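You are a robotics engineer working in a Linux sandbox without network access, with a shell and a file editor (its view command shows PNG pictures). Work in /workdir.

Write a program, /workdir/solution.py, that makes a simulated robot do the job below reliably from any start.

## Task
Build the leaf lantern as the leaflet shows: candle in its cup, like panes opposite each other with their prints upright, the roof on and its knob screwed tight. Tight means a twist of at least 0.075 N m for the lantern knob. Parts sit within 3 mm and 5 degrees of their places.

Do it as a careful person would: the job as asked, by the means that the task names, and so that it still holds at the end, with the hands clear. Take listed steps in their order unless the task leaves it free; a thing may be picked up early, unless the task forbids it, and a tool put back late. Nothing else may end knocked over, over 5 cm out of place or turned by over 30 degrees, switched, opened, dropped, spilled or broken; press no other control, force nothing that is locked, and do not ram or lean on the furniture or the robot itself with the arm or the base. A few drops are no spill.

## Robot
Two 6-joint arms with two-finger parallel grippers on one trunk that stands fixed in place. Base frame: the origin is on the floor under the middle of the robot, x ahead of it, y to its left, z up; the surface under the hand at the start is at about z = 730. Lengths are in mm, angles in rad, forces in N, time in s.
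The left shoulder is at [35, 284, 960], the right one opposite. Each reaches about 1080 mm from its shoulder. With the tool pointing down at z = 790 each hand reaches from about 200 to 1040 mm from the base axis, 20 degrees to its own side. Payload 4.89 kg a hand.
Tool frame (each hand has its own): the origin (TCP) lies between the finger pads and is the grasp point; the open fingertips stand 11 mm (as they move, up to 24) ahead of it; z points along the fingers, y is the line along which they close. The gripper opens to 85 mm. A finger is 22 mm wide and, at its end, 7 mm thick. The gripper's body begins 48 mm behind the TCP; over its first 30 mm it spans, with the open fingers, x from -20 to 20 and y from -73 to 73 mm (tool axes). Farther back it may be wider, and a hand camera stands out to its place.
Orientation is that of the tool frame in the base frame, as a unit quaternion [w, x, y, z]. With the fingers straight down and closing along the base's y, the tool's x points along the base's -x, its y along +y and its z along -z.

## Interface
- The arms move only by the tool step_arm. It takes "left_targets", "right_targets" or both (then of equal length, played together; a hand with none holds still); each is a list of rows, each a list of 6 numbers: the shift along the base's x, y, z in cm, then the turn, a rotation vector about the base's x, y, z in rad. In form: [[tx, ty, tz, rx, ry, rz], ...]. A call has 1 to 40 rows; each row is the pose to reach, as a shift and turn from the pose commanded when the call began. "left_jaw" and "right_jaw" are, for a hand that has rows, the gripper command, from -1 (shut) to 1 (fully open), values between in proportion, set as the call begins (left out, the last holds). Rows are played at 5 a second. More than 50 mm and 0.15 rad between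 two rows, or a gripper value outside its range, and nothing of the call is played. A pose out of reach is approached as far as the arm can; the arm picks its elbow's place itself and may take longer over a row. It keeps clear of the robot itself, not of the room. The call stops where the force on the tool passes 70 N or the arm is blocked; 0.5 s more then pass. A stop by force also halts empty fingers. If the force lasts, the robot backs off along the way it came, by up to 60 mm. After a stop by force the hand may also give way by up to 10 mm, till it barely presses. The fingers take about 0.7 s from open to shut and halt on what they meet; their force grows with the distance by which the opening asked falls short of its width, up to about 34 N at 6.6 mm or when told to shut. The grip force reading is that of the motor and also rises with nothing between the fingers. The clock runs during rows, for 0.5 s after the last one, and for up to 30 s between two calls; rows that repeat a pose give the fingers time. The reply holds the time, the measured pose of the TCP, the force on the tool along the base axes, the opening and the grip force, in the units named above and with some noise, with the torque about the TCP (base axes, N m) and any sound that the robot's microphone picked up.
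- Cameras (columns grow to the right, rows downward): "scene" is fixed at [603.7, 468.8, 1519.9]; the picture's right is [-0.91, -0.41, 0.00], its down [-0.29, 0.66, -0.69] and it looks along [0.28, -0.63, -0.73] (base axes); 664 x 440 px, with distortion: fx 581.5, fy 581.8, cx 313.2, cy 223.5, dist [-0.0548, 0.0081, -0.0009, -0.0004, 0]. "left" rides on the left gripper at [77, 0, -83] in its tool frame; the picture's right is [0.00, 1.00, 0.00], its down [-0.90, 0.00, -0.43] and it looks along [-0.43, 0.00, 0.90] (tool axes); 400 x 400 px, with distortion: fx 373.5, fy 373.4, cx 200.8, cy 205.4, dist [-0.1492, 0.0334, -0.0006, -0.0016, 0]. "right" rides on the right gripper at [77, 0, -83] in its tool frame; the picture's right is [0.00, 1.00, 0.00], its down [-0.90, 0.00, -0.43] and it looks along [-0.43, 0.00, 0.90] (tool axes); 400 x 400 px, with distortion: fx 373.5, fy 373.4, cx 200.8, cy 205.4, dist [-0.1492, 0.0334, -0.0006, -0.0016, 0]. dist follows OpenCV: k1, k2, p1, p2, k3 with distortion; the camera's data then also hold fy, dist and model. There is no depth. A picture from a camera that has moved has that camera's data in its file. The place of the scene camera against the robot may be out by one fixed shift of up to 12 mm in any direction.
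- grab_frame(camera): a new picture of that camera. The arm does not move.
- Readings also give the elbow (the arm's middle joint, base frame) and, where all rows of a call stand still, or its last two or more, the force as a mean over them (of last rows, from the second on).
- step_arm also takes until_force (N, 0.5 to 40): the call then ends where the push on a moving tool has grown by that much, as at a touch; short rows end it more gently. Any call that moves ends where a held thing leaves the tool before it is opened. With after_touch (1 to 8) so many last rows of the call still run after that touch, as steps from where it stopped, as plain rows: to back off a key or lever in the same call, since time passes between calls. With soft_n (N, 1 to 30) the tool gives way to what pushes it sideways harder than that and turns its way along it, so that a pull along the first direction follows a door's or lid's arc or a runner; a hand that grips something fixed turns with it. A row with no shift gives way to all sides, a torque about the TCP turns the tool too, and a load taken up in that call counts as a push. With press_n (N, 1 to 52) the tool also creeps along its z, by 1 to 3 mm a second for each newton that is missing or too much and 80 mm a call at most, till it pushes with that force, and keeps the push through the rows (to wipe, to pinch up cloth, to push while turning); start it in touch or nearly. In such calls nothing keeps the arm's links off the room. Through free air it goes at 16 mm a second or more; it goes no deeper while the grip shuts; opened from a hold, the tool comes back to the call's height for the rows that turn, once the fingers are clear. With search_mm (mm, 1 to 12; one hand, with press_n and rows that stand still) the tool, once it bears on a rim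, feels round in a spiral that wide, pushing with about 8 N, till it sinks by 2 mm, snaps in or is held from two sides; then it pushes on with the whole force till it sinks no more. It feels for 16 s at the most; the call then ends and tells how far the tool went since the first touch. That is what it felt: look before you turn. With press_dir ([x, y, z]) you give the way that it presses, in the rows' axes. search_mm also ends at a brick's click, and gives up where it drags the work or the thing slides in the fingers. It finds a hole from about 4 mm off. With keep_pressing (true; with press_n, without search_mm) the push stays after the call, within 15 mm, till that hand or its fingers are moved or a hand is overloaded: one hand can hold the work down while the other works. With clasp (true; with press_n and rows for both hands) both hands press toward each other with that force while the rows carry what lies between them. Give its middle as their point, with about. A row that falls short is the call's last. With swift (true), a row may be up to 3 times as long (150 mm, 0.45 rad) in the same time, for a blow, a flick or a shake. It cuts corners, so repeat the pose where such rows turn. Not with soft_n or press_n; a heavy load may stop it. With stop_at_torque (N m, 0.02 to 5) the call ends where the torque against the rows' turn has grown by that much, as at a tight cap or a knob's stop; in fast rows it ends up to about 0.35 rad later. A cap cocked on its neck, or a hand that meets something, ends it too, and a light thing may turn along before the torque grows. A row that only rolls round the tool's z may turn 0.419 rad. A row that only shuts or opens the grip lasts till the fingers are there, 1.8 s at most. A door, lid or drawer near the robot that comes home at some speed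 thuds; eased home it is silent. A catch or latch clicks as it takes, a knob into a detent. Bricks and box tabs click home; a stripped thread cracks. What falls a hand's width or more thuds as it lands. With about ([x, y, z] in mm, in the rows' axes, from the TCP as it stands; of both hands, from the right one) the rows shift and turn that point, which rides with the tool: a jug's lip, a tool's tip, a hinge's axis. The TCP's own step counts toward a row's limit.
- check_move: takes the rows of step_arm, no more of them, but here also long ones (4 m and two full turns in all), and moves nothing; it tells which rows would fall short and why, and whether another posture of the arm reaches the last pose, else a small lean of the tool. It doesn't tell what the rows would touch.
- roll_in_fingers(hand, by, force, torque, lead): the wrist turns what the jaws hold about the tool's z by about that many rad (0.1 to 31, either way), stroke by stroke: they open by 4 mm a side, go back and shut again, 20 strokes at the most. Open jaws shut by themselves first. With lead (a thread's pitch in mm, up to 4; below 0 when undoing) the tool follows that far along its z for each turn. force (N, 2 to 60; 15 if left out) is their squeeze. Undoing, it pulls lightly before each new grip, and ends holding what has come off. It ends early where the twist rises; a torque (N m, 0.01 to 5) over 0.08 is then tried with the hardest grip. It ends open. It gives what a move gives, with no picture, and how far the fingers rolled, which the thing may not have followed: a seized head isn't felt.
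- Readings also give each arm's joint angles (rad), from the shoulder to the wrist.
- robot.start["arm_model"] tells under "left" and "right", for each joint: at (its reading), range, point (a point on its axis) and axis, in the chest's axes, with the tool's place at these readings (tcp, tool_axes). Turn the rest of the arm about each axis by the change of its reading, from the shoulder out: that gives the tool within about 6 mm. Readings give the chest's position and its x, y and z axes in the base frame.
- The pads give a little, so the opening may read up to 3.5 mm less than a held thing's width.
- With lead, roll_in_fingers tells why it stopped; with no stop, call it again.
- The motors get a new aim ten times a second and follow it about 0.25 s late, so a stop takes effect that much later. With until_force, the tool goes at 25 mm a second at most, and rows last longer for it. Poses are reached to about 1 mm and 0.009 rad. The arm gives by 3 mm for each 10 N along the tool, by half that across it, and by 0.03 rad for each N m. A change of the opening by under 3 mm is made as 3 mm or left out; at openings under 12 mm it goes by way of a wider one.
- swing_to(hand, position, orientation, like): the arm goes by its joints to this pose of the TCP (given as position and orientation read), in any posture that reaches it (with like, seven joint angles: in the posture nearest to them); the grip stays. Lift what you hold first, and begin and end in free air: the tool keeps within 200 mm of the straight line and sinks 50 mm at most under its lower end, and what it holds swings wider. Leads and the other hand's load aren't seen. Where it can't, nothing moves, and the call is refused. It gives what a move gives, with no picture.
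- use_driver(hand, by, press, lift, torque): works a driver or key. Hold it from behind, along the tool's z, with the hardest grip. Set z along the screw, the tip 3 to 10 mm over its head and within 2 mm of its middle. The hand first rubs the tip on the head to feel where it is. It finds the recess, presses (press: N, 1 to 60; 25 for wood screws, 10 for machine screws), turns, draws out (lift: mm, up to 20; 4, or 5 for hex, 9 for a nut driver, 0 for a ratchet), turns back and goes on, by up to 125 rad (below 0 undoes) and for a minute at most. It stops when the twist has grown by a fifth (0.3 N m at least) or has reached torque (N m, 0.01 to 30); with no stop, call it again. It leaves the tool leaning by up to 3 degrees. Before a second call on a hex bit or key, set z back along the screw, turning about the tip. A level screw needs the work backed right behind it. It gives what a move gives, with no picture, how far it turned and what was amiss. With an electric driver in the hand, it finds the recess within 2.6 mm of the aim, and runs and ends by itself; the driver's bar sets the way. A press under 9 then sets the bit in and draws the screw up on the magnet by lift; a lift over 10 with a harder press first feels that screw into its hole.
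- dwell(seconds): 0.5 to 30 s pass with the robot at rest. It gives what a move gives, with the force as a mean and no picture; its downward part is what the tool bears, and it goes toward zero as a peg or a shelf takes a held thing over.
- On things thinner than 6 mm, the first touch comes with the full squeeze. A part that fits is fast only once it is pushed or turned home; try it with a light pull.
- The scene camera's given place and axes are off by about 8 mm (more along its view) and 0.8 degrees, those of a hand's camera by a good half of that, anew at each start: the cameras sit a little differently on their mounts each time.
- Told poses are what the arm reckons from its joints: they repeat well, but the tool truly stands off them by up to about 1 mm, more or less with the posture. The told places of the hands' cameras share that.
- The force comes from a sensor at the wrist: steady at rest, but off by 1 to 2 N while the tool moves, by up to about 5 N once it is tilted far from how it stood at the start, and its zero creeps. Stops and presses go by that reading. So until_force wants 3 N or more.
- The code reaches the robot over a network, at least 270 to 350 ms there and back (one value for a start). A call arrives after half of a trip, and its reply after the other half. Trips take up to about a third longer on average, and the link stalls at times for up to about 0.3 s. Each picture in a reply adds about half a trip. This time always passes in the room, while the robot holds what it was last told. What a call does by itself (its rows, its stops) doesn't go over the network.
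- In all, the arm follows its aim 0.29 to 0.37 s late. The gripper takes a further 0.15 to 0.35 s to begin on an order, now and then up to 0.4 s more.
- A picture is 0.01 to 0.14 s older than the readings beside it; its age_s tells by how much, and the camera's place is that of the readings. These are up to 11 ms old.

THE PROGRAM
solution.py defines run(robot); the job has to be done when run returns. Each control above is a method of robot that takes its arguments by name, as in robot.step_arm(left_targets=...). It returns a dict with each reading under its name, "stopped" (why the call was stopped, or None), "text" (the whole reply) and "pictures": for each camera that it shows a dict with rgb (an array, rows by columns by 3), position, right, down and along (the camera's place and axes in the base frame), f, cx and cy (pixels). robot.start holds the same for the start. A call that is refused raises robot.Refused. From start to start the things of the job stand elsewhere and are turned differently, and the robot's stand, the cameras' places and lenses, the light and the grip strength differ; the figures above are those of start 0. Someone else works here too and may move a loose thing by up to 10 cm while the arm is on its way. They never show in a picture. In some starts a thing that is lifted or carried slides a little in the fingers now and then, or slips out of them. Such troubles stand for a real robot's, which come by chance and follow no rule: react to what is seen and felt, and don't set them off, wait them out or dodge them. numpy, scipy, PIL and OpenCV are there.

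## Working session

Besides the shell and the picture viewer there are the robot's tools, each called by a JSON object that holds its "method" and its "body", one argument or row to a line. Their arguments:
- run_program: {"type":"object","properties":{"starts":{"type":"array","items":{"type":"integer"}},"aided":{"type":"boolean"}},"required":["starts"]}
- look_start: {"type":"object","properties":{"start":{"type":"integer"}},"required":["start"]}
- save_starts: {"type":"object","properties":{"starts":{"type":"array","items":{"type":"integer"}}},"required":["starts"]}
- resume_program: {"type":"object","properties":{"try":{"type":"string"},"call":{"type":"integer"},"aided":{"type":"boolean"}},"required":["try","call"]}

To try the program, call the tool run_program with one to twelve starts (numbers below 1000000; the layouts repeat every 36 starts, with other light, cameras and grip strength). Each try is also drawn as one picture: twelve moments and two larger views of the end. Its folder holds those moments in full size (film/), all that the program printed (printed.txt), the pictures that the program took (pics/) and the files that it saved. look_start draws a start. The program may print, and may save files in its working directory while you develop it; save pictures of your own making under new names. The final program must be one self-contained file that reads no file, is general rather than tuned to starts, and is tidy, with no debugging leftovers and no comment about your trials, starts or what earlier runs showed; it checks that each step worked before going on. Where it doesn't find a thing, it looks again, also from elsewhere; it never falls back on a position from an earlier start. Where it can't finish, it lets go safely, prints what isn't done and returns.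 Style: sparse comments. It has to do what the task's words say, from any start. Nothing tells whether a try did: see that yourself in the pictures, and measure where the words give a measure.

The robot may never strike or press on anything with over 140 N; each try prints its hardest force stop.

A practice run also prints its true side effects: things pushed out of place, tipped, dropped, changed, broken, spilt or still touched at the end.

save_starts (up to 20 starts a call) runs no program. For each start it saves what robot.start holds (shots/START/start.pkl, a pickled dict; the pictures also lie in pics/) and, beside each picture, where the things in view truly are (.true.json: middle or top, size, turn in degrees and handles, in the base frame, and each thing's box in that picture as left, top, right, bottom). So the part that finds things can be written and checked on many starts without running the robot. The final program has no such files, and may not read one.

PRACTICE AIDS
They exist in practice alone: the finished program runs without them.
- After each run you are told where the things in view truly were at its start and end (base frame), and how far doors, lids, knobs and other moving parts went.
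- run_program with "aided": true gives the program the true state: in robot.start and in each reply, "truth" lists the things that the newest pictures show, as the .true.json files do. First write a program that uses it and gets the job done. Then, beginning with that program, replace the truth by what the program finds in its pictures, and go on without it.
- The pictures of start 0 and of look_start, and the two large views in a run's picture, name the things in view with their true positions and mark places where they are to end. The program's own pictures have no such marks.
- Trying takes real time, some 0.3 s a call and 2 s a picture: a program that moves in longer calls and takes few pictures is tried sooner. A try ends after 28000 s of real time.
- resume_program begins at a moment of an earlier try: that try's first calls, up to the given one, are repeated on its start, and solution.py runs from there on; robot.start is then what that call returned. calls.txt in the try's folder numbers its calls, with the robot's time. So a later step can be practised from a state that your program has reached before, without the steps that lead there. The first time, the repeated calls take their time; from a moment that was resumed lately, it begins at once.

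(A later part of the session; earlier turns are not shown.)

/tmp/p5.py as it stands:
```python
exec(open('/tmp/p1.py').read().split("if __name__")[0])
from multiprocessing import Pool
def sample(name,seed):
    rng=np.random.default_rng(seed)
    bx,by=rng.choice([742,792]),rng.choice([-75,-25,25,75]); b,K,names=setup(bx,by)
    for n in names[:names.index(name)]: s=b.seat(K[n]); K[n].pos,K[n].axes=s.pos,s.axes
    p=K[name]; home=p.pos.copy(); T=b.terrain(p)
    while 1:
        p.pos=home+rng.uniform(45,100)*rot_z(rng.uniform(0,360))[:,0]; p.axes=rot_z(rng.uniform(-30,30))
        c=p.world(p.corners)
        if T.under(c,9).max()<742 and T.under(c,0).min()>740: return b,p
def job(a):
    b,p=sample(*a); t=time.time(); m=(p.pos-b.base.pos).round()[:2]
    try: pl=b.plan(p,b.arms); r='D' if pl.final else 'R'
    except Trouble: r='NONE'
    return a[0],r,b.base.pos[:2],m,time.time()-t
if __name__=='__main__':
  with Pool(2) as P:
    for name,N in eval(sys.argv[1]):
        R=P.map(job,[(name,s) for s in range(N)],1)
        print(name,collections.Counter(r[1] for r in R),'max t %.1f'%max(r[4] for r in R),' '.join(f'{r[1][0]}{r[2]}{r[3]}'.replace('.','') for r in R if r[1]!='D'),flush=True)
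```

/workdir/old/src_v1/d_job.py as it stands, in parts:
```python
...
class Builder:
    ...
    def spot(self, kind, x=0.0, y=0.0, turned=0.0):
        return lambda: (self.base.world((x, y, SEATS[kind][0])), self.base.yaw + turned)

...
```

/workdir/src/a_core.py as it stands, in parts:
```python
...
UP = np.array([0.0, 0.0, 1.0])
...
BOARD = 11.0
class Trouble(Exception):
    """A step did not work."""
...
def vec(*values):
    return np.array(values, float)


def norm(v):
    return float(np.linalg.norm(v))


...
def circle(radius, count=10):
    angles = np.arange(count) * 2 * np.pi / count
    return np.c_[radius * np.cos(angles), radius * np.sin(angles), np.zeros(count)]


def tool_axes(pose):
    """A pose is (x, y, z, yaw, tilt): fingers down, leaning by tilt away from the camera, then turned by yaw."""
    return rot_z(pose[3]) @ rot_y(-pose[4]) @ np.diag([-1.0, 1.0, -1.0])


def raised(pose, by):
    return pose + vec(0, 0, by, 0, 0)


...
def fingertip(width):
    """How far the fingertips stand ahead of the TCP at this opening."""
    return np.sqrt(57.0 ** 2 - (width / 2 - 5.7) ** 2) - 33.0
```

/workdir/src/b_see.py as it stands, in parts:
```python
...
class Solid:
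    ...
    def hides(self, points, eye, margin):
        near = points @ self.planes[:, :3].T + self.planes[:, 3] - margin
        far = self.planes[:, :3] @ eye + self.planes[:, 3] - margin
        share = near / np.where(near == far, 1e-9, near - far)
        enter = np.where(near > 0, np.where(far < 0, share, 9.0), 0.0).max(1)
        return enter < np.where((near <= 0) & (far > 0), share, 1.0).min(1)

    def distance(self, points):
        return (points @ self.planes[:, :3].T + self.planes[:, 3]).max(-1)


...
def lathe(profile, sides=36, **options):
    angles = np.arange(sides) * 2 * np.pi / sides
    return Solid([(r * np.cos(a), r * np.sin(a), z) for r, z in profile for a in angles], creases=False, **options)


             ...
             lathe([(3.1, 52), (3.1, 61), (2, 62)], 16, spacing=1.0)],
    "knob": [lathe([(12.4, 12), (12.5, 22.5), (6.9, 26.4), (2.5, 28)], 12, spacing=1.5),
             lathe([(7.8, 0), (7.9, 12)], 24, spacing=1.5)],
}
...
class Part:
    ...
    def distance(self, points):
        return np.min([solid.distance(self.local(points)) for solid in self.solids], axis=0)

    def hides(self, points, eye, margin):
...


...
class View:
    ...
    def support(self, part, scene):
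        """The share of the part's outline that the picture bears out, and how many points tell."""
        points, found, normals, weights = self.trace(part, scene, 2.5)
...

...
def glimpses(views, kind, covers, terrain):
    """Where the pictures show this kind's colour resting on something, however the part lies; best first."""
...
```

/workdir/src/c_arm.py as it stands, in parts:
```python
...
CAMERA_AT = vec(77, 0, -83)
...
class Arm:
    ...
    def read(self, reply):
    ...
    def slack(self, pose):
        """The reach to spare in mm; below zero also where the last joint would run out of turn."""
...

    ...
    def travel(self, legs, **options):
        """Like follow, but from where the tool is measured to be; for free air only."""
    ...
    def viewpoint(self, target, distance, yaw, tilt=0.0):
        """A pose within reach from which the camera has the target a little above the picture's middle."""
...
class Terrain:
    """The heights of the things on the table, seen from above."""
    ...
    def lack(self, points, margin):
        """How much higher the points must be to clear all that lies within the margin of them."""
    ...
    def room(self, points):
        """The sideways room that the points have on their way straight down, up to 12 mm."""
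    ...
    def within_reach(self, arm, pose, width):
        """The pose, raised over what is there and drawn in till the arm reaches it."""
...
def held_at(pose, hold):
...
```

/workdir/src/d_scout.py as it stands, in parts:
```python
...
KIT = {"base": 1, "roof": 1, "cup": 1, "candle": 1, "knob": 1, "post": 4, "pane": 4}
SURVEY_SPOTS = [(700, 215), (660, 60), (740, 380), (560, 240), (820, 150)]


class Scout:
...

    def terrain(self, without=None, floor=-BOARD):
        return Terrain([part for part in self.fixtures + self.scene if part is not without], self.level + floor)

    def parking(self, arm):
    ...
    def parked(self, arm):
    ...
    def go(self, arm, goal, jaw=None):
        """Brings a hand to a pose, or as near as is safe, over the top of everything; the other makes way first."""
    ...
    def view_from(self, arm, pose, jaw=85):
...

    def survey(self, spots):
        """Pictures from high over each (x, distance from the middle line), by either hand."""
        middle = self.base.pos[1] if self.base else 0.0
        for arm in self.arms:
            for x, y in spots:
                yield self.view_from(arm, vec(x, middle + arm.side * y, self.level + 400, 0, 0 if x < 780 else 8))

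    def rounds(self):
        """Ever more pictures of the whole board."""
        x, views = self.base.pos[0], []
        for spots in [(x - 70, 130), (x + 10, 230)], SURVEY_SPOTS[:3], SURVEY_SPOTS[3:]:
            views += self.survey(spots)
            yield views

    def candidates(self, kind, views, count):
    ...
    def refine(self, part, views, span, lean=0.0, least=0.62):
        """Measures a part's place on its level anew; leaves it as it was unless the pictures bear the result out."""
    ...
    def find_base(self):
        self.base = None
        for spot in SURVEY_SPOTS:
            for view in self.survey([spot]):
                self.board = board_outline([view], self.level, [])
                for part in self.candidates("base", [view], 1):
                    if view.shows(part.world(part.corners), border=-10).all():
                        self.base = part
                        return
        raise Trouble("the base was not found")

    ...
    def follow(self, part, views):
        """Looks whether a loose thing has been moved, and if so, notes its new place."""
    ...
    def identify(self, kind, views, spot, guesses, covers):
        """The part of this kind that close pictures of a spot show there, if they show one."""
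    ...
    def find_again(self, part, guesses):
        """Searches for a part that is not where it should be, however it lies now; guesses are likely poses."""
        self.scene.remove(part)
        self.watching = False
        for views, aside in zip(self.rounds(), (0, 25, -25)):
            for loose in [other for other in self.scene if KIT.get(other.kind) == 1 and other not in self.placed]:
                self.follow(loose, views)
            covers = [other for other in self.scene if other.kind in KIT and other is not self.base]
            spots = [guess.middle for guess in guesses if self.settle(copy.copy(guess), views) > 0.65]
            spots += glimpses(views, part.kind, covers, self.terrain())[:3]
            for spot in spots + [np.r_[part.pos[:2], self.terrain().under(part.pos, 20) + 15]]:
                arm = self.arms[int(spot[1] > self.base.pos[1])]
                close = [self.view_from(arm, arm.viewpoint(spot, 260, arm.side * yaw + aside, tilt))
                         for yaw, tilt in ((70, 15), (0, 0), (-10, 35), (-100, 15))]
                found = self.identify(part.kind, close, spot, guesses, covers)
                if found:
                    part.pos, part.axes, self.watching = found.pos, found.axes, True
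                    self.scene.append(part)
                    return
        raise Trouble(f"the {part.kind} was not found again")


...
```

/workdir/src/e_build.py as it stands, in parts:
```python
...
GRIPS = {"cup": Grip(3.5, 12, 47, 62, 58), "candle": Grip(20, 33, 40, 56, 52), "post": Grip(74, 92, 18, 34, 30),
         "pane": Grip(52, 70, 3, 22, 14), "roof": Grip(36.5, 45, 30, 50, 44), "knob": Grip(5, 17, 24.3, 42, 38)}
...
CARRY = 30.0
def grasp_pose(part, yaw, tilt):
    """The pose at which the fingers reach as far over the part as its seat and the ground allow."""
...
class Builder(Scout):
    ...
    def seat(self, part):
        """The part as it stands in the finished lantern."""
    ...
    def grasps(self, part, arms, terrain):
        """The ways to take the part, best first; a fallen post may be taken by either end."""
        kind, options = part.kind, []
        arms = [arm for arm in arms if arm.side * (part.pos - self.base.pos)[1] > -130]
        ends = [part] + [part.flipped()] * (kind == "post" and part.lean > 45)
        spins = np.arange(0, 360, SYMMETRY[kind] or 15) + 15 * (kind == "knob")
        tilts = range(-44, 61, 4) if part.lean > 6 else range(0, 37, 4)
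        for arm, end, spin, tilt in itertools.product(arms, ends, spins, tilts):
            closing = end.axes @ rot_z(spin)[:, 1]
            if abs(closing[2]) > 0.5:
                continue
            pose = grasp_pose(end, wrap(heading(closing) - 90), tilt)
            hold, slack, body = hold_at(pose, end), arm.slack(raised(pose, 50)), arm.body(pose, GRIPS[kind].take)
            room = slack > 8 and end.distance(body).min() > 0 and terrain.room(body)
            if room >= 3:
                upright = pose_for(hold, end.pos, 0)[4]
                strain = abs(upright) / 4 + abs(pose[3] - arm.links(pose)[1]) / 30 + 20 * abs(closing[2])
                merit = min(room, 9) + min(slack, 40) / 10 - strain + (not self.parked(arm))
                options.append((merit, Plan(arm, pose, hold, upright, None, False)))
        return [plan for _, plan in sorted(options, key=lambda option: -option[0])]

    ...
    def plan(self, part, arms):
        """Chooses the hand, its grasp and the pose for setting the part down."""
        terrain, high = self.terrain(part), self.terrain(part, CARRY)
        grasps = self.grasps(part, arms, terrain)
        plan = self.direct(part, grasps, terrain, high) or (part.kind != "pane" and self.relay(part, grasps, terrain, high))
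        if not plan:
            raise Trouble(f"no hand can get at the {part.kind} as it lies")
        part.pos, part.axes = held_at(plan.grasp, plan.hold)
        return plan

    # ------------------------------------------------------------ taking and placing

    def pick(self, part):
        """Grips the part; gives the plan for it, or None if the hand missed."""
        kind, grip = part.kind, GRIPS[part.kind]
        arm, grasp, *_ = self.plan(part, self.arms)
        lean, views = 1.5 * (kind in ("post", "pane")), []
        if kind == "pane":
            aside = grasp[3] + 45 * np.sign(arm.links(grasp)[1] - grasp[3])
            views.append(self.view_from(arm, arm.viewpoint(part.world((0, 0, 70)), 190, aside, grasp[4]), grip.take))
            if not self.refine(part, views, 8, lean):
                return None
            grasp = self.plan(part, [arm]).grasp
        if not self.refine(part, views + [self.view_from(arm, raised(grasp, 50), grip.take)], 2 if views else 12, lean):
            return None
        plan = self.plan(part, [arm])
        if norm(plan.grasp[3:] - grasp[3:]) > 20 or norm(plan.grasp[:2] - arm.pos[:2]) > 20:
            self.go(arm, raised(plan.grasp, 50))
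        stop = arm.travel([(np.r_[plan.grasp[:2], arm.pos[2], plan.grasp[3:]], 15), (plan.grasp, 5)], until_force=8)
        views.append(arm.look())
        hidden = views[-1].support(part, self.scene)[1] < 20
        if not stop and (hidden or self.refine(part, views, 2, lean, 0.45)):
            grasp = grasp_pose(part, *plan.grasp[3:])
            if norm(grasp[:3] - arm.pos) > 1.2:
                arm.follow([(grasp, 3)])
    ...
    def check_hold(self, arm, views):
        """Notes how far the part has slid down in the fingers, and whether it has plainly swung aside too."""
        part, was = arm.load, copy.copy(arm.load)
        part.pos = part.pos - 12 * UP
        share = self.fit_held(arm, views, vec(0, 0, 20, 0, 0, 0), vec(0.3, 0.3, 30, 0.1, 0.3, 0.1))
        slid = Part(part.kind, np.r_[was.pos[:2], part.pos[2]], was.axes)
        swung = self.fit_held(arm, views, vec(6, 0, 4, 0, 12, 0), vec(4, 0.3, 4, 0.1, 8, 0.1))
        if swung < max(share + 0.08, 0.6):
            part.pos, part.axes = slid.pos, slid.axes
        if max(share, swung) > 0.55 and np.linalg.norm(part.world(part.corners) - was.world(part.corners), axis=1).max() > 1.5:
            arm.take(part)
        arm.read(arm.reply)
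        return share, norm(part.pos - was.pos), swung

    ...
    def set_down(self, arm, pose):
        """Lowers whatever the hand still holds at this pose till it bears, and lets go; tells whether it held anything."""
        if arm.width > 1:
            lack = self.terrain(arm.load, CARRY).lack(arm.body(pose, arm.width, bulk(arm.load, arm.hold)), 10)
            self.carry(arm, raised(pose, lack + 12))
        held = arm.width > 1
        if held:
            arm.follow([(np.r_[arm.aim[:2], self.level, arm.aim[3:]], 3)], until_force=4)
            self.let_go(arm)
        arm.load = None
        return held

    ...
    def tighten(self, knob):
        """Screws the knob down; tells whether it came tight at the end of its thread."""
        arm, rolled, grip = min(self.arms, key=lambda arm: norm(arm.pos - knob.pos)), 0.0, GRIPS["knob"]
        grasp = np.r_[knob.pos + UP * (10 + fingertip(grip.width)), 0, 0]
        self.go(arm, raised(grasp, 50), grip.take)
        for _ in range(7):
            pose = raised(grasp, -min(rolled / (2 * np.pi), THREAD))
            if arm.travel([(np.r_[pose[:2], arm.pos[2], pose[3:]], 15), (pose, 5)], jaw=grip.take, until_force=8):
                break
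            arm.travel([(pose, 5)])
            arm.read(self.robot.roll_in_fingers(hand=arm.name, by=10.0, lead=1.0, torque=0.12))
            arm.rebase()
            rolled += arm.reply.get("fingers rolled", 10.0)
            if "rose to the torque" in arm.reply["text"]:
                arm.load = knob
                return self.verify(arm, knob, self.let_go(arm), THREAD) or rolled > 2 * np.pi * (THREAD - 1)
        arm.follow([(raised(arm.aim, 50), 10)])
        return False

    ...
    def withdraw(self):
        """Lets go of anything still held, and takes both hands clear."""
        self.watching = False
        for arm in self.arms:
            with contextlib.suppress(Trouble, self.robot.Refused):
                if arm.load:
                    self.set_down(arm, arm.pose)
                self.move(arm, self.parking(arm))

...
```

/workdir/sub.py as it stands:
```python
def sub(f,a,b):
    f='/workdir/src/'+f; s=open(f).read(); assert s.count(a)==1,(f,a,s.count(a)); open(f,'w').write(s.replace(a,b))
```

```bash
cd /workdir && python3 - <<'E'
from sub import sub
sub('b_see.py','''lathe([(12.4, 12), (12.5, 22.5), (6.9, 26.4), (2.5, 28)], 12''','''lathe([(12.4, 12.4), (12.5, 22.3), (6.9, 26.2), (2.5, 27.8)], 12''')
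sub('b_see.py','''(7.9, 12)], 24''','''(7.9, 13)], 24''')
# scout
sub('d_scout.py','''SURVEY_SPOTS = [(700, 215), (660, 60), (740, 380), (560, 240), (820, 150)]
''','''# Poses of the left hand for a look over the board, z counted from the board; the right hand's are their mirror images.
SURVEY = [(700, 215, 400, 0, 0), (660, 60, 400, 0, 0), (740, 380, 400, 0, 0), (560, 240, 400, 0, 0), (820, 150, 400, 0, 8)]
# Yaw and tilt of the left hand for close looks at a spot, best first.
CLOSE_LOOKS = [(70, 15), (0, 0), (-10, 35), (-100, 15), (-85, 35), (-125, 5), (-75, 0), (105, 5), (-50, 25)]
''')
sub('d_scout.py','''    def terrain(self, without=None, floor=-BOARD):
        return Terrain([part for part in self.fixtures + self.scene if part is not without], self.level + floor)
''','''    def terrain(self, *without, floor=-BOARD):
        return Terrain([part for part in self.fixtures + self.scene if part not in without], self.level + floor)
''')
sub('d_scout.py','''    def survey(self, spots):
        """Pictures from high over each (x, distance from the middle line), by either hand."""
        middle = self.base.pos[1] if self.base else 0.0
        for arm in self.arms:
            for x, y in spots:
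                yield self.view_from(arm, vec(x, middle + arm.side * y, self.level + 400, 0, 0 if x < 780 else 8))

    def rounds(self):
        """Ever more pictures of the whole board."""
        x, views = self.base.pos[0], []
        for spots in [(x - 70, 130), (x + 10, 230)], SURVEY_SPOTS[:3], SURVEY_SPOTS[3:]:
            views += self.survey(spots)
            yield views
''','''    def survey(self, poses):
        """Pictures from these poses on either side of the base."""
        middle = vec(0, self.base.pos[1] if self.base else 0, self.level, 0, 0)
        for arm, pose in itertools.product(self.arms, poses):
            yield self.view_from(arm, middle + pose * vec(1, arm.side, 1, arm.side, 1))

    def rounds(self):
        """Ever more pictures of the whole board, also of what lies behind the lantern."""
        x, views = self.base.pos[0], []
        first = [(x - 70, 130, 400, 0, 0), (x + 10, 230, 400, 0, 0)] + [(x + 110, 150, 270, -90, 10)] * bool(self.placed)
        for poses in first, SURVEY[:3], SURVEY[3:]:
            views += self.survey(poses)
            yield views

    def inspect(self, spot, covers, aside):
        """Four close pictures of a spot, from where the covers hide it least."""
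        arm, terrain = self.arms[int(spot[1] > self.base.pos[1] / 2)], self.terrain(floor=55)

        def hidden(pose):
            eye = pose[:3] + tool_axes(pose) @ CAMERA_AT
            return np.any([cover.hides(spot + circle(14), eye, 0) for cover in covers], 0).mean() > 0.3

        poses = [arm.viewpoint(spot, 260, arm.side * yaw + aside, tilt) for yaw, tilt in CLOSE_LOOKS]
        poses = sorted((terrain.within_reach(arm, pose, 85) for pose in poses), key=hidden)[:4]
        return [self.view_from(arm, pose) for pose in sorted(poses, key=lambda pose: arm.side * pose[3])]
''')
sub('d_scout.py','''        for spot in SURVEY_SPOTS:
            for view in self.survey([spot]):
''','''        for pose in SURVEY:
            for view in self.survey([pose]):
''')
sub('d_scout.py','''            spots += glimpses(views, part.kind, covers, self.terrain())[:3]
''','''            spots += [spot for spot in glimpses(views, part.kind, covers, self.terrain()) if spot[0] < back][:3]
''')
sub('d_scout.py','''        self.watching = False
        for views, aside in''','''        self.watching, back = False, self.board[..., 0].max() + 25
        for views, aside in''')
sub('d_scout.py','''                arm = self.arms[int(spot[1] > self.base.pos[1])]
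                close = [self.view_from(arm, arm.viewpoint(spot, 260, arm.side * yaw + aside, tilt))
                         for yaw, tilt in ((70, 15), (0, 0), (-10, 35), (-100, 15))]
                found = self.identify(part.kind, close, spot, guesses, covers)
''','''                found = self.identify(part.kind, self.inspect(spot, covers, aside), spot, guesses, covers)
''')
# builder
s=open('src/e_build.py').read().replace('self.terrain(part, CARRY)','self.terrain(part, floor=CARRY)').replace('self.terrain(arm.load, CARRY)','self.terrain(arm.load, floor=CARRY)'); open('src/e_build.py','w').write(s)
sub('e_build.py','''        tilts = range(-44, 61, 4) if part.lean > 6 else range(0, 37, 4)
        for arm, end, spin, tilt in itertools.product(arms, ends, spins, tilts):''','''        for arm, end, spin, tilt in itertools.product(arms, ends, spins, range(-44, 61, 4)):''')
sub('e_build.py','''                merit = min(room, 9) + min(slack, 40) / 10 - strain + (not self.parked(arm))
''','''                merit = min(room, 9) + min(slack, 40) / 10 - strain + (not self.parked(arm)) + 10 * (-3 < upright < 39)
''')
sub('e_build.py','''        if not plan:
            raise Trouble(f"no hand can get at the {part.kind} as it lies")
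        part.pos, part.axes = held_at(plan.grasp, plan.hold)
        return plan
''','''        if plan:
            part.pos, part.axes = held_at(plan.grasp, plan.hold)
        return plan

    def side_way(self, part):
        """A hand and two poses between which it passes sideways, even under the eaves, till its open jaws span the part."""
        eaves = [roof for roof in self.placed if roof.kind == "roof"]
        terrain, low = self.terrain(part), self.terrain(part, *eaves)
        tilts = (30, -30, 40, -40, 20, -20, 50, -50)
        for shift, tilt, arm, yaw in itertools.product((0, 14, 26, 31, 35), tilts, self.arms, range(-150, 151, 5)):
            inside, way = grasp_pose(part, yaw, tilt), arm.side * self.base.axes[:, 1]
            closing = tool_axes(inside)[:, 1]
            inside[:3] += shift * closing * np.sign(closing @ (part.pos - self.base.pos))
            if arm.slack(inside) < 8:
                continue
            body, outside = arm.body(inside, 85), None
            for length in range(0, 150, 6):
                points = body + length * way
                if (low.lack(points, 3) > -1.5 or part.distance(points).min() < -6
                        or any(roof.distance(points).min() < 3 for roof in eaves)):
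                    break
                if length > 60 and terrain.room(points) >= 8:
                    outside = inside + np.r_[length * way, 0, 0]
            if outside is not None and arm.slack(raised(outside, 50)) > 10:
                return arm, outside, inside
        raise Trouble(f"no hand can get at the {part.kind} as it lies")
''')
sub('e_build.py','''    def pick(self, part):
        """Grips the part; gives the plan for it, or None if the hand missed."""
        kind, grip = part.kind, GRIPS[part.kind]
        arm, grasp, *_ = self.plan(part, self.arms)
''','''    def rake(self, part):
        """Draws a part out along the board from where no hand can come straight down on it."""
        arm, outside, inside = self.side_way(part)
        self.go(arm, raised(outside, 50), 85)
        if not arm.travel([(np.r_[outside[:2], arm.pos[2], outside[3:]], 15), (outside, 5)], until_force=6):
            if not arm.travel([(inside, 4)], until_force=6):
                arm.grip(0)
            arm.follow([(raised(outside, 1), 5)])
            arm.grip(85)
        arm.follow([(raised(arm.aim, 50), 10)])
        part.pos = part.pos + outside[:3] - grasp_pose(part, *outside[3:])[:3]

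    def pick(self, part):
        """Grips the part; gives the plan for it, or None if the part has to be looked for."""
        kind, grip, plan = part.kind, GRIPS[part.kind], self.plan(part, self.arms)
        if not plan:
            return self.rake(part)
        arm, grasp = plan.arm, plan.grasp
''')
sub('e_build.py','''            if not self.refine(part, views, 8, lean):
                return None
            grasp = self.plan(part, [arm]).grasp
        if not self.refine(part, views + [self.view_from(arm, raised(grasp, 50), grip.take)], 2 if views else 12, lean):
            return None
        plan = self.plan(part, [arm])
''','''            plan = self.refine(part, views, 8, lean) and self.plan(part, [arm])
            if not plan:
                return None
            grasp = plan.grasp
        above = self.view_from(arm, raised(grasp, 50), grip.take)
        plan = self.refine(part, views + [above], 2 if views else 12, lean) and self.plan(part, [arm])
        if not plan:
            return None
''')
sub('e_build.py','''        part, was = arm.load, copy.copy(arm.load)
''','''        part, was, own = arm.load, copy.copy(arm.load), views[0]
''')
sub('e_build.py','''        if swung < max(share + 0.08, 0.6):
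''','''        if swung < max(share + 0.08, 0.6) or own.support(part, self.scene)[0] < own.support(slid, self.scene)[0] + 0.1:
''')
sub('e_build.py','''        arm, rolled, grip = min(self.arms, key=lambda arm: norm(arm.pos - knob.pos)), 0.0, GRIPS["knob"]
        grasp = np.r_[knob.pos + UP * (10 + fingertip(grip.width)), 0, 0]
''','''        rolled, grip = 0.0, GRIPS["knob"]
        grasp = np.r_[knob.pos + UP * (10 + fingertip(grip.width)), 0, 0]
        arm = max(self.arms, key=lambda arm: min(arm.slack(raised(grasp, 55)), 15) + (not self.parked(arm)))
''')
E
sed -n '/def pick/,/def centre_in_hand/p' src/e_build.py
cat > /tmp/p6.py <<'E'
exec(open('/tmp/p5.py').read().split("def job(a)")[0])
def job(a):
    b,p=sample(*a); t=time.time(); m=(p.pos-b.base.pos).round()[:2]; b.placed=[q for q in b.scene if q.spot and norm(q.pos-b.seat(q).pos)<1]; r=''
    for k in range(3):
        pl=b.plan(p,b.arms)
        if pl:
            r+='D' if pl.final else 'R'
            if pl.final: break
            p.pos,p.axes=held_at(pl.place,pl.hold)
        else:
            try: arm,o,i=b.side_way(p)
            except Trouble: r+='NONE'; break
            g=grasp_pose(p,*o[3:]); r+=f"K({arm.name[0]}{o[3]:.0f}/{o[4]:.0f} s{norm(g-i):.0f} l{norm(o-i):.0f})"; p.pos=p.pos+o[:3]-g[:3]
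    return a[0],r,b.base.pos[:2],m,time.time()-t
with Pool(2) as P:
    for name,N in eval(sys.argv[1]):
        R=P.map(job,[(name,s) for s in range(N)],1)
        print(name,collections.Counter(r[1][0] for r in R),'max t %.1f'%max(r[4] for r in R),'\n'.join(f'{r[2]}{r[3]} {r[1]}'.replace('.','') for r in R if r[1]!='D'),flush=True)
E
time python3 /tmp/p6.py "(('knob',200),('cup',100))"
```

```text
    def pick(self, part):
        """Grips the part; gives the plan for it, or None if the part has to be looked for."""
        kind, grip, plan = part.kind, GRIPS[part.kind], self.plan(part, self.arms)
        if not plan:
            return self.rake(part)
        arm, grasp = plan.arm, plan.grasp
        lean, views = 1.5 * (kind in ("post", "pane")), []
        if kind == "pane":
            aside = grasp[3] + 45 * np.sign(arm.links(grasp)[1] - grasp[3])
            views.append(self.view_from(arm, arm.viewpoint(part.world((0, 0, 70)), 190, aside, grasp[4]), grip.take))
            plan = self.refine(part, views, 8, lean) and self.plan(part, [arm])
            if not plan:
                return None
            grasp = plan.grasp
        above = self.view_from(arm, raised(grasp, 50), grip.take)
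        plan = self.refine(part, views + [above], 2 if views else 12, lean) and self.plan(part, [arm])
        if not plan:
            return None
        if norm(plan.grasp[3:] - grasp[3:]) > 20 or norm(plan.grasp[:2] - arm.pos[:2]) > 20:
            self.go(arm, raised(plan.grasp, 50))
        stop = arm.travel([(np.r_[plan.grasp[:2], arm.pos[2], plan.grasp[3:]], 15), (plan.grasp, 5)], until_force=8)
        views.append(arm.look())
        hidden = views[-1].support(part, self.scene)[1] < 20
        if not stop and (hidden or self.refine(part, views, 2, lean, 0.45)):
            grasp = grasp_pose(part, *plan.grasp[3:])
            if norm(grasp[:3] - arm.pos) > 1.2:
                arm.follow([(grasp, 3)])
            arm.grip(0)
            if max(grip.width - 3.5, 1) < arm.width < grip.width + 2.5:
                self.centre_in_hand(arm, part)
                return plan
            arm.grip(grip.take)
        arm.follow([(raised(arm.aim, 40), 10)])
        return None

    def centre_in_hand(self, arm, part):
knob Counter({'D': 173, 'K': 19, 'N': 4, 'R': 4}) max t 1.8 [792  75][ 99 -36] K(l-100/40 s31 l144)D
[742  25][ 92 -21] K(l-115/40 s31 l138)D
[792 -25][93 22] K(l85/-50 s31 l96)D
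[792  75][ 92 -31] NONE
[792 -25][119  15] K(r95/40 s14 l90)D
[792 -25][121  27] K(r90/40 s14 l108)D
[792  75][128 -19] K(l80/-50 s0 l126)D
[742  25][93 21] K(l65/-50 s26 l84)D
[792 -75][94  6] K(r100/50 s35 l78)D
[792 -25][98  8] K(r95/40 s35 l90)D
[792  75][140 -23] RD
[792 -25][128  -7] K(r75/30 s14 l84)D
[792  75][117 -22] K(l-100/30 s14 l138)D
[792 -25][136  -4] RD
[742  25][106 -28] K(l-115/40 s14 l138)D
[792  75][116   8] K(l-100/30 s14 l108)D
[742 -75][106   1] RD
[742  75][111   1] RD
[792  75][ 96 -30] K(l-100/40 s35 l144)D
[792  75][ 88 -12] NONE
[742  25][ 90 -61] K(l70/-50 s31 l144)D
[792 -75][ 92 -20] NONE
[792  25][107 -23] K(l-95/40 s26 l144)D
[792 -75][121   4] K(r90/30 s14 l84)D
[792  75][ 89 -15] NONE
[792 -75][113  18] K(r85/30 s26 l102)D
[792  75][128  24] K(l-105/30 s0 l84)D
cup Counter({'D': 98, 'N': 2}) max t 1.3 [792 -25][175 109] NONE
[792 -25][183 108] NONE
real	1m25.450s
user	2m43.582s
sys	0m3.217s
```

```bash
cd /workdir && ls && wc -l src/* && cat src/e_build.py
```

```text
__pycache__
cases.py
dev.py
ex.py
geo.py
lg.sh
lib0.py
mk.sh
mont.py
old
ov.py
pics
runs
shots
solution.py
src
st.py
start0
sub.py
summ.py
v
   82 src/a_core.py
  471 src/b_see.py
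  216 src/c_arm.py
  240 src/d_scout.py
   13 src/dev_arm.py
   42 src/dev_collect.py
   28 src/dev_drop.py
   13 src/dev_push.py
   49 src/dev_shape.py
    4 src/dev_survey.py
  378 src/e_build.py
   71 src/z_log.py
 1607 total


# ---------------------------------------------------------------- building

# Heights of the fingertips and of the grip's middle over the foot, width there, openings for taking and letting go.
Grip = collections.namedtuple("Grip", "tip middle width take release")
GRIPS = {"cup": Grip(3.5, 12, 47, 62, 58), "candle": Grip(20, 33, 40, 56, 52), "post": Grip(74, 92, 18, 34, 30),
         "pane": Grip(52, 70, 3, 22, 14), "roof": Grip(36.5, 45, 30, 50, 44), "knob": Grip(5, 17, 24.3, 42, 38)}
# Height of the seat over the base's foot, and the depth to which the part sinks in on its way there.
Seat = collections.namedtuple("Seat", "height depth")
SEATS = {"cup": Seat(26, 6), "candle": Seat(33, 13), "post": Seat(8, 18), "pane": Seat(26, 92), "roof": Seat(110, 8),
         "knob": Seat(168, 4)}
# upright is the hand's tilt at which the held part stands upright; final tells whether place is at its seat.
Plan = collections.namedtuple("Plan", "arm grasp hold upright place final")
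SQUARE = ("post", "pane", "roof")
SOCKET = 48.0
THREAD = 6.0
CARRY = 30.0


def grasp_pose(part, yaw, tilt):
    """The pose at which the fingers reach as far over the part as its seat and the ground allow."""
    grip, pose = GRIPS[part.kind], vec(0, 0, 0, yaw, tilt)
    (wide, _, along), up = tool_axes(pose).T, part.axes[:, 2] if part.lean > 6 else UP
    depth = grip.middle - grip.tip - 11 * abs(wide @ up)
    beyond = np.clip(depth / max(-along @ up, 0.1), 5, 20)
    middle = part.pos + up * (grip.middle + max(-beyond * along @ up - depth, 0))
    height = middle[2] - part.world(part.corners)[:, 2].min() - 2
    beyond = min(beyond, (height - 11 * abs(wide[2])) / -along[2])
    pose[:3] = middle - along * (fingertip(grip.width) - beyond)
    return pose


def way_in(kind, pose, foot):
    """The legs from just over the rim down to the seated pose. A pane goes in corner first, so that the posts guide it."""
    depth = SEATS[kind].depth
    if kind == "pane":
        along = rot_z(pose[3])[:, 0]
        steps = (5, 0.9, 10), (-5, 0.9, 10), (-19, 0.3, 10), (-27, 0, 0)
        way = [tipped(pose, foot - 42.2 * along, tilt) + np.r_[shift * along + (depth + rise) * UP, 0, 0]
               for rise, shift, tilt in steps]
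    else:
        way = [raised(pose, depth + 5), raised(pose, max(depth - 7, 0))]
    return [(way[0], 5), (way[1:], 1.3), (raised(pose, min(way[-1][2] - pose[2], 6)), 5), (raised(pose, -6), 1.3)]


class Builder(Scout):
    def __init__(self, robot):
        super().__init__(robot)
        self.tight = False

    def seat(self, part):
        """The part as it stands in the finished lantern."""
        x, y, turned = part.spot
        return Part(part.kind, self.base.world((x, y, SEATS[part.kind].height)), rot_z(self.base.yaw + turned))

    def in_place(self, part, sunk=0.0):
        seat = self.seat(part)
        askew = abs(wrap(part.yaw - seat.yaw, SYMMETRY[part.kind])) if part.kind in SQUARE else 0
        return norm(part.middle - seat.middle + sunk * UP) < 4 and max(part.lean, askew) < 4.5

    # ------------------------------------------------------------ planning a grasp

    def grasps(self, part, arms, terrain):
        """The ways to take the part, best first; a fallen post may be taken by either end."""
        kind, options = part.kind, []
        arms = [arm for arm in arms if arm.side * (part.pos - self.base.pos)[1] > -130]
        ends = [part] + [part.flipped()] * (kind == "post" and part.lean > 45)
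        spins = np.arange(0, 360, SYMMETRY[kind] or 15) + 15 * (kind == "knob")
        for arm, end, spin, tilt in itertools.product(arms, ends, spins, range(-44, 61, 4)):
            closing = end.axes @ rot_z(spin)[:, 1]
            if abs(closing[2]) > 0.5:
                continue
            pose = grasp_pose(end, wrap(heading(closing) - 90), tilt)
            hold, slack, body = hold_at(pose, end), arm.slack(raised(pose, 50)), arm.body(pose, GRIPS[kind].take)
            room = slack > 8 and end.distance(body).min() > 0 and terrain.room(body)
            if room >= 3:
                upright = pose_for(hold, end.pos, 0)[4]
                strain = abs(upright) / 4 + abs(pose[3] - arm.links(pose)[1]) / 30 + 20 * abs(closing[2])
                merit = min(room, 9) + min(slack, 40) / 10 - strain + (not self.parked(arm)) + 10 * (-3 < upright < 39)
                options.append((merit, Plan(arm, pose, hold, upright, None, False)))
        return [plan for _, plan in sorted(options, key=lambda option: -option[0])]

    def carriable(self, part, plan, high):
        path = high.route(plan.arm, plan.grasp, plan.place, GRIPS[part.kind].width, bulk(part, plan.hold))
        return min(map(plan.arm.slack, path)) > 6

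    def direct(self, part, grasps, terrain, high):
        """A plan that takes the part straight to its seat, if there is one."""
        kind, seat = part.kind, self.seat(part)
        for plan in [plan for plan in grasps if abs(plan.upright) < 67][:60]:
            arm, places = plan.arm, []
            for choice in np.arange(-360, 361, SYMMETRY[kind] if kind in SQUARE else 15):
                pose = pose_for(plan.hold, seat.pos, seat.yaw + choice)
                room = arm.slack(raised(pose, SEATS[kind].depth + 30)) > 8 and terrain.room(arm.body(pose, GRIPS[kind].release))
                strain = abs(pose[3] - arm.links(pose)[1]) / 60 + abs(pose[3] - plan.grasp[3]) / 45
                places += [(strain - min(room, 8), plan._replace(place=pose, final=True))] * (room >= 1)
            for _, option in sorted(places, key=lambda item: item[0])[:3]:
                if self.carriable(part, option, high):
                    return option
        return None

    def relay(self, part, grasps, terrain, high):
        """A plan that lays the part on a free spot of the board, as near to upright as the hand can turn it."""
        spots = self.base.pos + lattice((-30, 20, 70), (-330, -260, -130, 130, 260, 330), [0])
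        room = np.min([other.distance(spots + 10 * UP) for other in self.scene if other is not part], axis=0)
        order = np.argsort(np.linalg.norm(spots - part.pos, axis=1) / 10 - room.clip(0, 100))
        for lean, plan in itertools.product((0, 90, -90, 180), grasps[:40]):
            tilt = wrap(plan.upright + lean)
            for spot, yaw in itertools.product(spots[order] if -37 < tilt < 61 else [], (90, -90, 0)):
                outline = part.at(*held_at(vec(0, 0, 0, yaw, tilt), plan.hold)).world(part.corners)
                pose = np.r_[spot - np.r_[outline[:, :2].mean(0), outline[:, 2].min()], yaw, tilt]
                arm, outline, option = plan.arm, outline + pose[:3], plan._replace(place=pose)
                free = terrain.under(outline, 20).max() - terrain.under(outline, 0).min() < 1
                if (free and arm.slack(pose) > 40 and terrain.room(arm.body(pose, GRIPS[part.kind].take)) >= 3
                        and self.carriable(part, option, high)):
                    return option
        return None

    def plan(self, part, arms):
        """Chooses the hand, its grasp and the pose for setting the part down."""
        terrain, high = self.terrain(part), self.terrain(part, floor=CARRY)
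        grasps = self.grasps(part, arms, terrain)
        plan = self.direct(part, grasps, terrain, high) or (part.kind != "pane" and self.relay(part, grasps, terrain, high))
        if plan:
            part.pos, part.axes = held_at(plan.grasp, plan.hold)
        return plan

    def side_way(self, part):
        """A hand and two poses between which it passes sideways, even under the eaves, till its open jaws span the part."""
        eaves = [roof for roof in self.placed if roof.kind == "roof"]
        terrain, low = self.terrain(part), self.terrain(part, *eaves)
        tilts = (30, -30, 40, -40, 20, -20, 50, -50)
        for shift, tilt, arm, yaw in itertools.product((0, 14, 26, 31, 35), tilts, self.arms, range(-150, 151, 5)):
            inside, way = grasp_pose(part, yaw, tilt), arm.side * self.base.axes[:, 1]
            closing = tool_axes(inside)[:, 1]
            inside[:3] += shift * closing * np.sign(closing @ (part.pos - self.base.pos))
            if arm.slack(inside) < 8:
                continue
            body, outside = arm.body(inside, 85), None
            for length in range(0, 150, 6):
                points = body + length * way
                if (low.lack(points, 3) > -1.5 or part.distance(points).min() < -6
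                        or any(roof.distance(points).min() < 3 for roof in eaves)):
                    break
                if length > 60 and terrain.room(points) >= 8:
                    outside = inside + np.r_[length * way, 0, 0]
            if outside is not None and arm.slack(raised(outside, 50)) > 10:
                return arm, outside, inside
        raise Trouble(f"no hand can get at the {part.kind} as it lies")

    # ------------------------------------------------------------ taking and placing

    def rake(self, part):
        """Draws a part out along the board from where no hand can come straight down on it."""
        arm, outside, inside = self.side_way(part)
        self.go(arm, raised(outside, 50), 85)
        if not arm.travel([(np.r_[outside[:2], arm.pos[2], outside[3:]], 15), (outside, 5)], until_force=6):
            if not arm.travel([(inside, 4)], until_force=6):
                arm.grip(0)
            arm.follow([(raised(outside, 1), 5)])
            arm.grip(85)
        arm.follow([(raised(arm.aim, 50), 10)])
        part.pos = part.pos + outside[:3] - grasp_pose(part, *outside[3:])[:3]

    def pick(self, part):
        """Grips the part; gives the plan for it, or None if the part has to be looked for."""
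        kind, grip, plan = part.kind, GRIPS[part.kind], self.plan(part, self.arms)
        if not plan:
            return self.rake(part)
        arm, grasp = plan.arm, plan.grasp
        lean, views = 1.5 * (kind in ("post", "pane")), []
        if kind == "pane":
            aside = grasp[3] + 45 * np.sign(arm.links(grasp)[1] - grasp[3])
            views.append(self.view_from(arm, arm.viewpoint(part.world((0, 0, 70)), 190, aside, grasp[4]), grip.take))
            plan = self.refine(part, views, 8, lean) and self.plan(part, [arm])
            if not plan:
                return None
            grasp = plan.grasp
        above = self.view_from(arm, raised(grasp, 50), grip.take)
        plan = self.refine(part, views + [above], 2 if views else 12, lean) and self.plan(part, [arm])
        if not plan:
            return None
        if norm(plan.grasp[3:] - grasp[3:]) > 20 or norm(plan.grasp[:2] - arm.pos[:2]) > 20:
            self.go(arm, raised(plan.grasp, 50))
        stop = arm.travel([(np.r_[plan.grasp[:2], arm.pos[2], plan.grasp[3:]], 15), (plan.grasp, 5)], until_force=8)
        views.append(arm.look())
        hidden = views[-1].support(part, self.scene)[1] < 20
        if not stop and (hidden or self.refine(part, views, 2, lean, 0.45)):
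            grasp = grasp_pose(part, *plan.grasp[3:])
            if norm(grasp[:3] - arm.pos) > 1.2:
                arm.follow([(grasp, 3)])
            arm.grip(0)
            if max(grip.width - 3.5, 1) < arm.width < grip.width + 2.5:
                self.centre_in_hand(arm, part)
                return plan
            arm.grip(grip.take)
        arm.follow([(raised(arm.aim, 40), 10)])
        return None

    def centre_in_hand(self, arm, part):
        """The pads square the part up and centre it; a picture then tells just how it sits."""
        arm.take(part)
        at, axes = arm.hold
        grasp = at + axes[:, 2] * GRIPS[part.kind].middle
        up = axes[:, 2] * [1, 0, 1] / norm(axes[::2, 2])
        side = np.cross(up, (0, 1, 0))
        spin = heading((axes[:, 0] @ side, axes[1, 0] * np.cross(up, side)[1]))
        square = {"cup": spin, "candle": spin, "knob": 30 * np.floor(spin / 30) + 15}.get(part.kind, 90 * round(spin / 90))
        arm.hold = grasp * [1, 0, 1] - up * GRIPS[part.kind].middle, np.c_[side, np.cross(up, side), up] @ rot_z(square)
        if self.fit_held(arm, [arm.look()], vec(1.5, 1, 0, 0, 0, 0), vec(0.7, 0.4, 0, 0, 0.2, 0.2)) > 0.5:
            arm.take(part)
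        arm.read(arm.reply)

    def fit_held(self, arm, views, spans, sigma):
        part = arm.load
        return fit(part, views, self.scene, spans, sigma, rot_z(arm.pose[3]), part.world((0, 0, GRIPS[part.kind].middle)))

    def check_hold(self, arm, views):
        """Notes how far the part has slid down in the fingers, and whether it has plainly swung aside too."""
        part, was, own = arm.load, copy.copy(arm.load), views[0]
        part.pos = part.pos - 12 * UP
        share = self.fit_held(arm, views, vec(0, 0, 20, 0, 0, 0), vec(0.3, 0.3, 30, 0.1, 0.3, 0.1))
        slid = Part(part.kind, np.r_[was.pos[:2], part.pos[2]], was.axes)
        swung = self.fit_held(arm, views, vec(6, 0, 4, 0, 12, 0), vec(4, 0.3, 4, 0.1, 8, 0.1))
        if swung < max(share + 0.08, 0.6) or own.support(part, self.scene)[0] < own.support(slid, self.scene)[0] + 0.1:
            part.pos, part.axes = slid.pos, slid.axes
        if max(share, swung) > 0.55 and np.linalg.norm(part.world(part.corners) - was.world(part.corners), axis=1).max() > 1.5:
            arm.take(part)
        arm.read(arm.reply)
        return share, norm(part.pos - was.pos), swung

    def carry(self, arm, goal):
        """Lifts the held part clear and brings it to the goal; tells whether it is still in the hand."""
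        part = arm.load
        path = self.terrain(part, floor=CARRY).route(arm, arm.pose, goal, arm.width, bulk(part, arm.hold))
        clear = np.r_[path[0, :2], min(arm.pos[2] + 24, path[0, 2]), path[0, 3:]]
        stop = arm.follow([(clear, 8), (path[0], 20), (path, 25), (goal, 12)])
        held = arm.width > max(GRIPS[part.kind].width - 4.5, 1.0)
        return held and not (stop and norm(arm.pos - goal[:3]) > 10)

    def seated(self, arm, foot, near):
        """The pose, with a yaw near this one, at which the held part stands in its seat."""
        kind, yaw = arm.load.kind, self.seat(arm.load).yaw
        period = SYMMETRY[kind] if kind in SQUARE else 1
        return pose_for(arm.hold, foot, yaw + period * round((near - pose_for(arm.hold, foot, yaw)[3]) / period))

    def insert(self, arm, yaw):
        """Takes the held part to its seat and lowers it, trying a little to each side where it bears on a rim."""
        part = arm.load
        depth, step = SEATS[part.kind].depth, 1.0 if part.kind == "knob" else 2.0
        offsets = [(0, 0)] * 2 + [(step, angle) for angle in (0, 180, 90, 270)] + [(1.5 * step, angle) for angle in range(45, 360, 45)]
        for radius, angle in offsets:
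            for _ in range(3):
                foot = self.seat(part).pos + radius * rot_z(yaw + angle)[:, 0]
                if not self.carry(arm, raised(self.seated(arm, foot, yaw), depth + 30)):
                    return False
                own, (side, steady) = arm.look(), self.watch(arm)
                if steady or not self.follow(self.base, [own, side]):
                    break
            self.check_hold(arm, [own, side])
            pose = self.seated(arm, foot, yaw)
            arm.follow(way_in(part.kind, pose, foot), until_force=3.5)
            if arm.width < 1:
                return False
            if arm.pos[2] - pose[2] < min(depth / 2, 4.5):
                return True
        return False

    def let_go(self, arm):
        """Opens, draws the hand up, and gives a picture from either end of that way."""
        part, arm.load = arm.load, None
        arm.grip(GRIPS[part.kind].release)
        view = arm.look()
        arm.follow([(raised(arm.aim, 55), 10)])
        return [view, arm.look()]

    def set_down(self, arm, pose):
        """Lowers whatever the hand still holds at this pose till it bears, and lets go; tells whether it held anything."""
        if arm.width > 1:
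            lack = self.terrain(arm.load, floor=CARRY).lack(arm.body(pose, arm.width, bulk(arm.load, arm.hold)), 10)
            self.carry(arm, raised(pose, lack + 12))
        held = arm.width > 1
        if held:
            arm.follow([(np.r_[arm.aim[:2], self.level, arm.aim[3:]], 3)], until_force=4)
            self.let_go(arm)
        arm.load = None
        return held

    def verify(self, arm, part, views, sunk=0.0):
        """Measures a part that has been set down; tells whether it stands in its place."""
        seat, swing = self.seat(part), 15 * (part.kind == "knob")
        part.pos, part.axes = seat.pos - sunk * UP, rot_z(part.yaw) if swing else seat.axes
        share = fit(part, views + [self.watch(arm)[0]], self.scene, vec(3, 3, 7, 0, 0, swing), vec(2, 2, 3, 2, 2, 2 + swing))
        return share > 0.55 and self.in_place(part, sunk)

    def assemble(self, part):
        """Takes the part to its seat, and goes after it again if it is missed, lost or left askew."""
        for _ in range(8):
            home, plan = copy.copy(part), self.pick(part)
            if plan and not plan.final:
                if self.set_down(plan.arm, plan.place):
                    continue
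            elif plan and not self.insert(plan.arm, plan.place[3]):
                self.set_down(plan.arm, plan.grasp)
            elif plan and self.verify(plan.arm, part, self.let_go(plan.arm)):
                break
            self.find_again(part, [home, self.seat(part)])
            if self.in_place(part):
                break
        else:
            raise Trouble(f"the {part.kind} could not be placed")
        part.pos, part.axes = self.seat(part).pos, self.seat(part).axes
        self.placed.append(part)

    def tighten(self, knob):
        """Screws the knob down; tells whether it came tight at the end of its thread."""
        rolled, grip = 0.0, GRIPS["knob"]
        grasp = np.r_[knob.pos + UP * (10 + fingertip(grip.width)), 0, 0]
        arm = max(self.arms, key=lambda arm: min(arm.slack(raised(grasp, 55)), 15) + (not self.parked(arm)))
        self.go(arm, raised(grasp, 50), grip.take)
        for _ in range(7):
            pose = raised(grasp, -min(rolled / (2 * np.pi), THREAD))
            if arm.travel([(np.r_[pose[:2], arm.pos[2], pose[3:]], 15), (pose, 5)], jaw=grip.take, until_force=8):
                break
            arm.travel([(pose, 5)])
            arm.read(self.robot.roll_in_fingers(hand=arm.name, by=10.0, lead=1.0, torque=0.12))
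            arm.rebase()
            rolled += arm.reply.get("fingers rolled", 10.0)
            if "rose to the torque" in arm.reply["text"]:
                arm.load = knob
                return self.verify(arm, knob, self.let_go(arm), THREAD) or rolled > 2 * np.pi * (THREAD - 1)
        arm.follow([(raised(arm.aim, 50), 10)])
        return False

    def build(self):
        self.find_base()
        self.calibrate()
        views = self.find_kit()
        posts = sorted(self.parts("post"), key=lambda post: post.pos[0])
        panes = sorted(self.parts("pane"), key=lambda pane: self.redness(pane, views))
        (cup,), (candle,), (roof,), (knob,) = map(self.parts, ("cup", "candle", "roof", "knob"))
        corners = [(x * (SOCKET + 0.2), y * (SOCKET + 0.2), 0) for x in (1, -1) for y in (1, -1)]
        sides = [(SOCKET, 0, 90), (-SOCKET, 0, 90), (0, -SOCKET, 0), (0, SOCKET, 0)]
        centre = [(0, 0, 0)] * 2
        for part, spot in zip([cup, candle, *posts, *panes, roof, knob], centre + corners + sides + centre):
            part.spot = spot
            self.assemble(part)
        for _ in range(2):
            self.tight = self.tighten(knob)
            if self.tight:
                return
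            self.placed.remove(knob)
            self.find_again(knob, [self.seat(knob)])
            self.assemble(knob)
        raise Trouble("the knob did not come tight")

    def withdraw(self):
        """Lets go of anything still held, and takes both hands clear."""
        self.watching = False
        for arm in self.arms:
            with contextlib.suppress(Trouble, self.robot.Refused):
                if arm.load:
                    self.set_down(arm, arm.pose)
                self.move(arm, self.parking(arm))

    def undone(self):
        counts = {kind: count - sum(part.kind == kind for part in self.placed) for kind, count in list(KIT.items())[1:]}
        return [f"{count} {kind}(s) not placed" for kind, count in counts.items() if count] + ["knob not tight"] * (not self.tight)


def run(robot):
    builder = Builder(robot)
    try:
        builder.build()
    except (Trouble, robot.Refused) as trouble:
        print(f"Stopped: {trouble}. Not done: {', '.join(builder.undone())}.")
    builder.withdraw()
```

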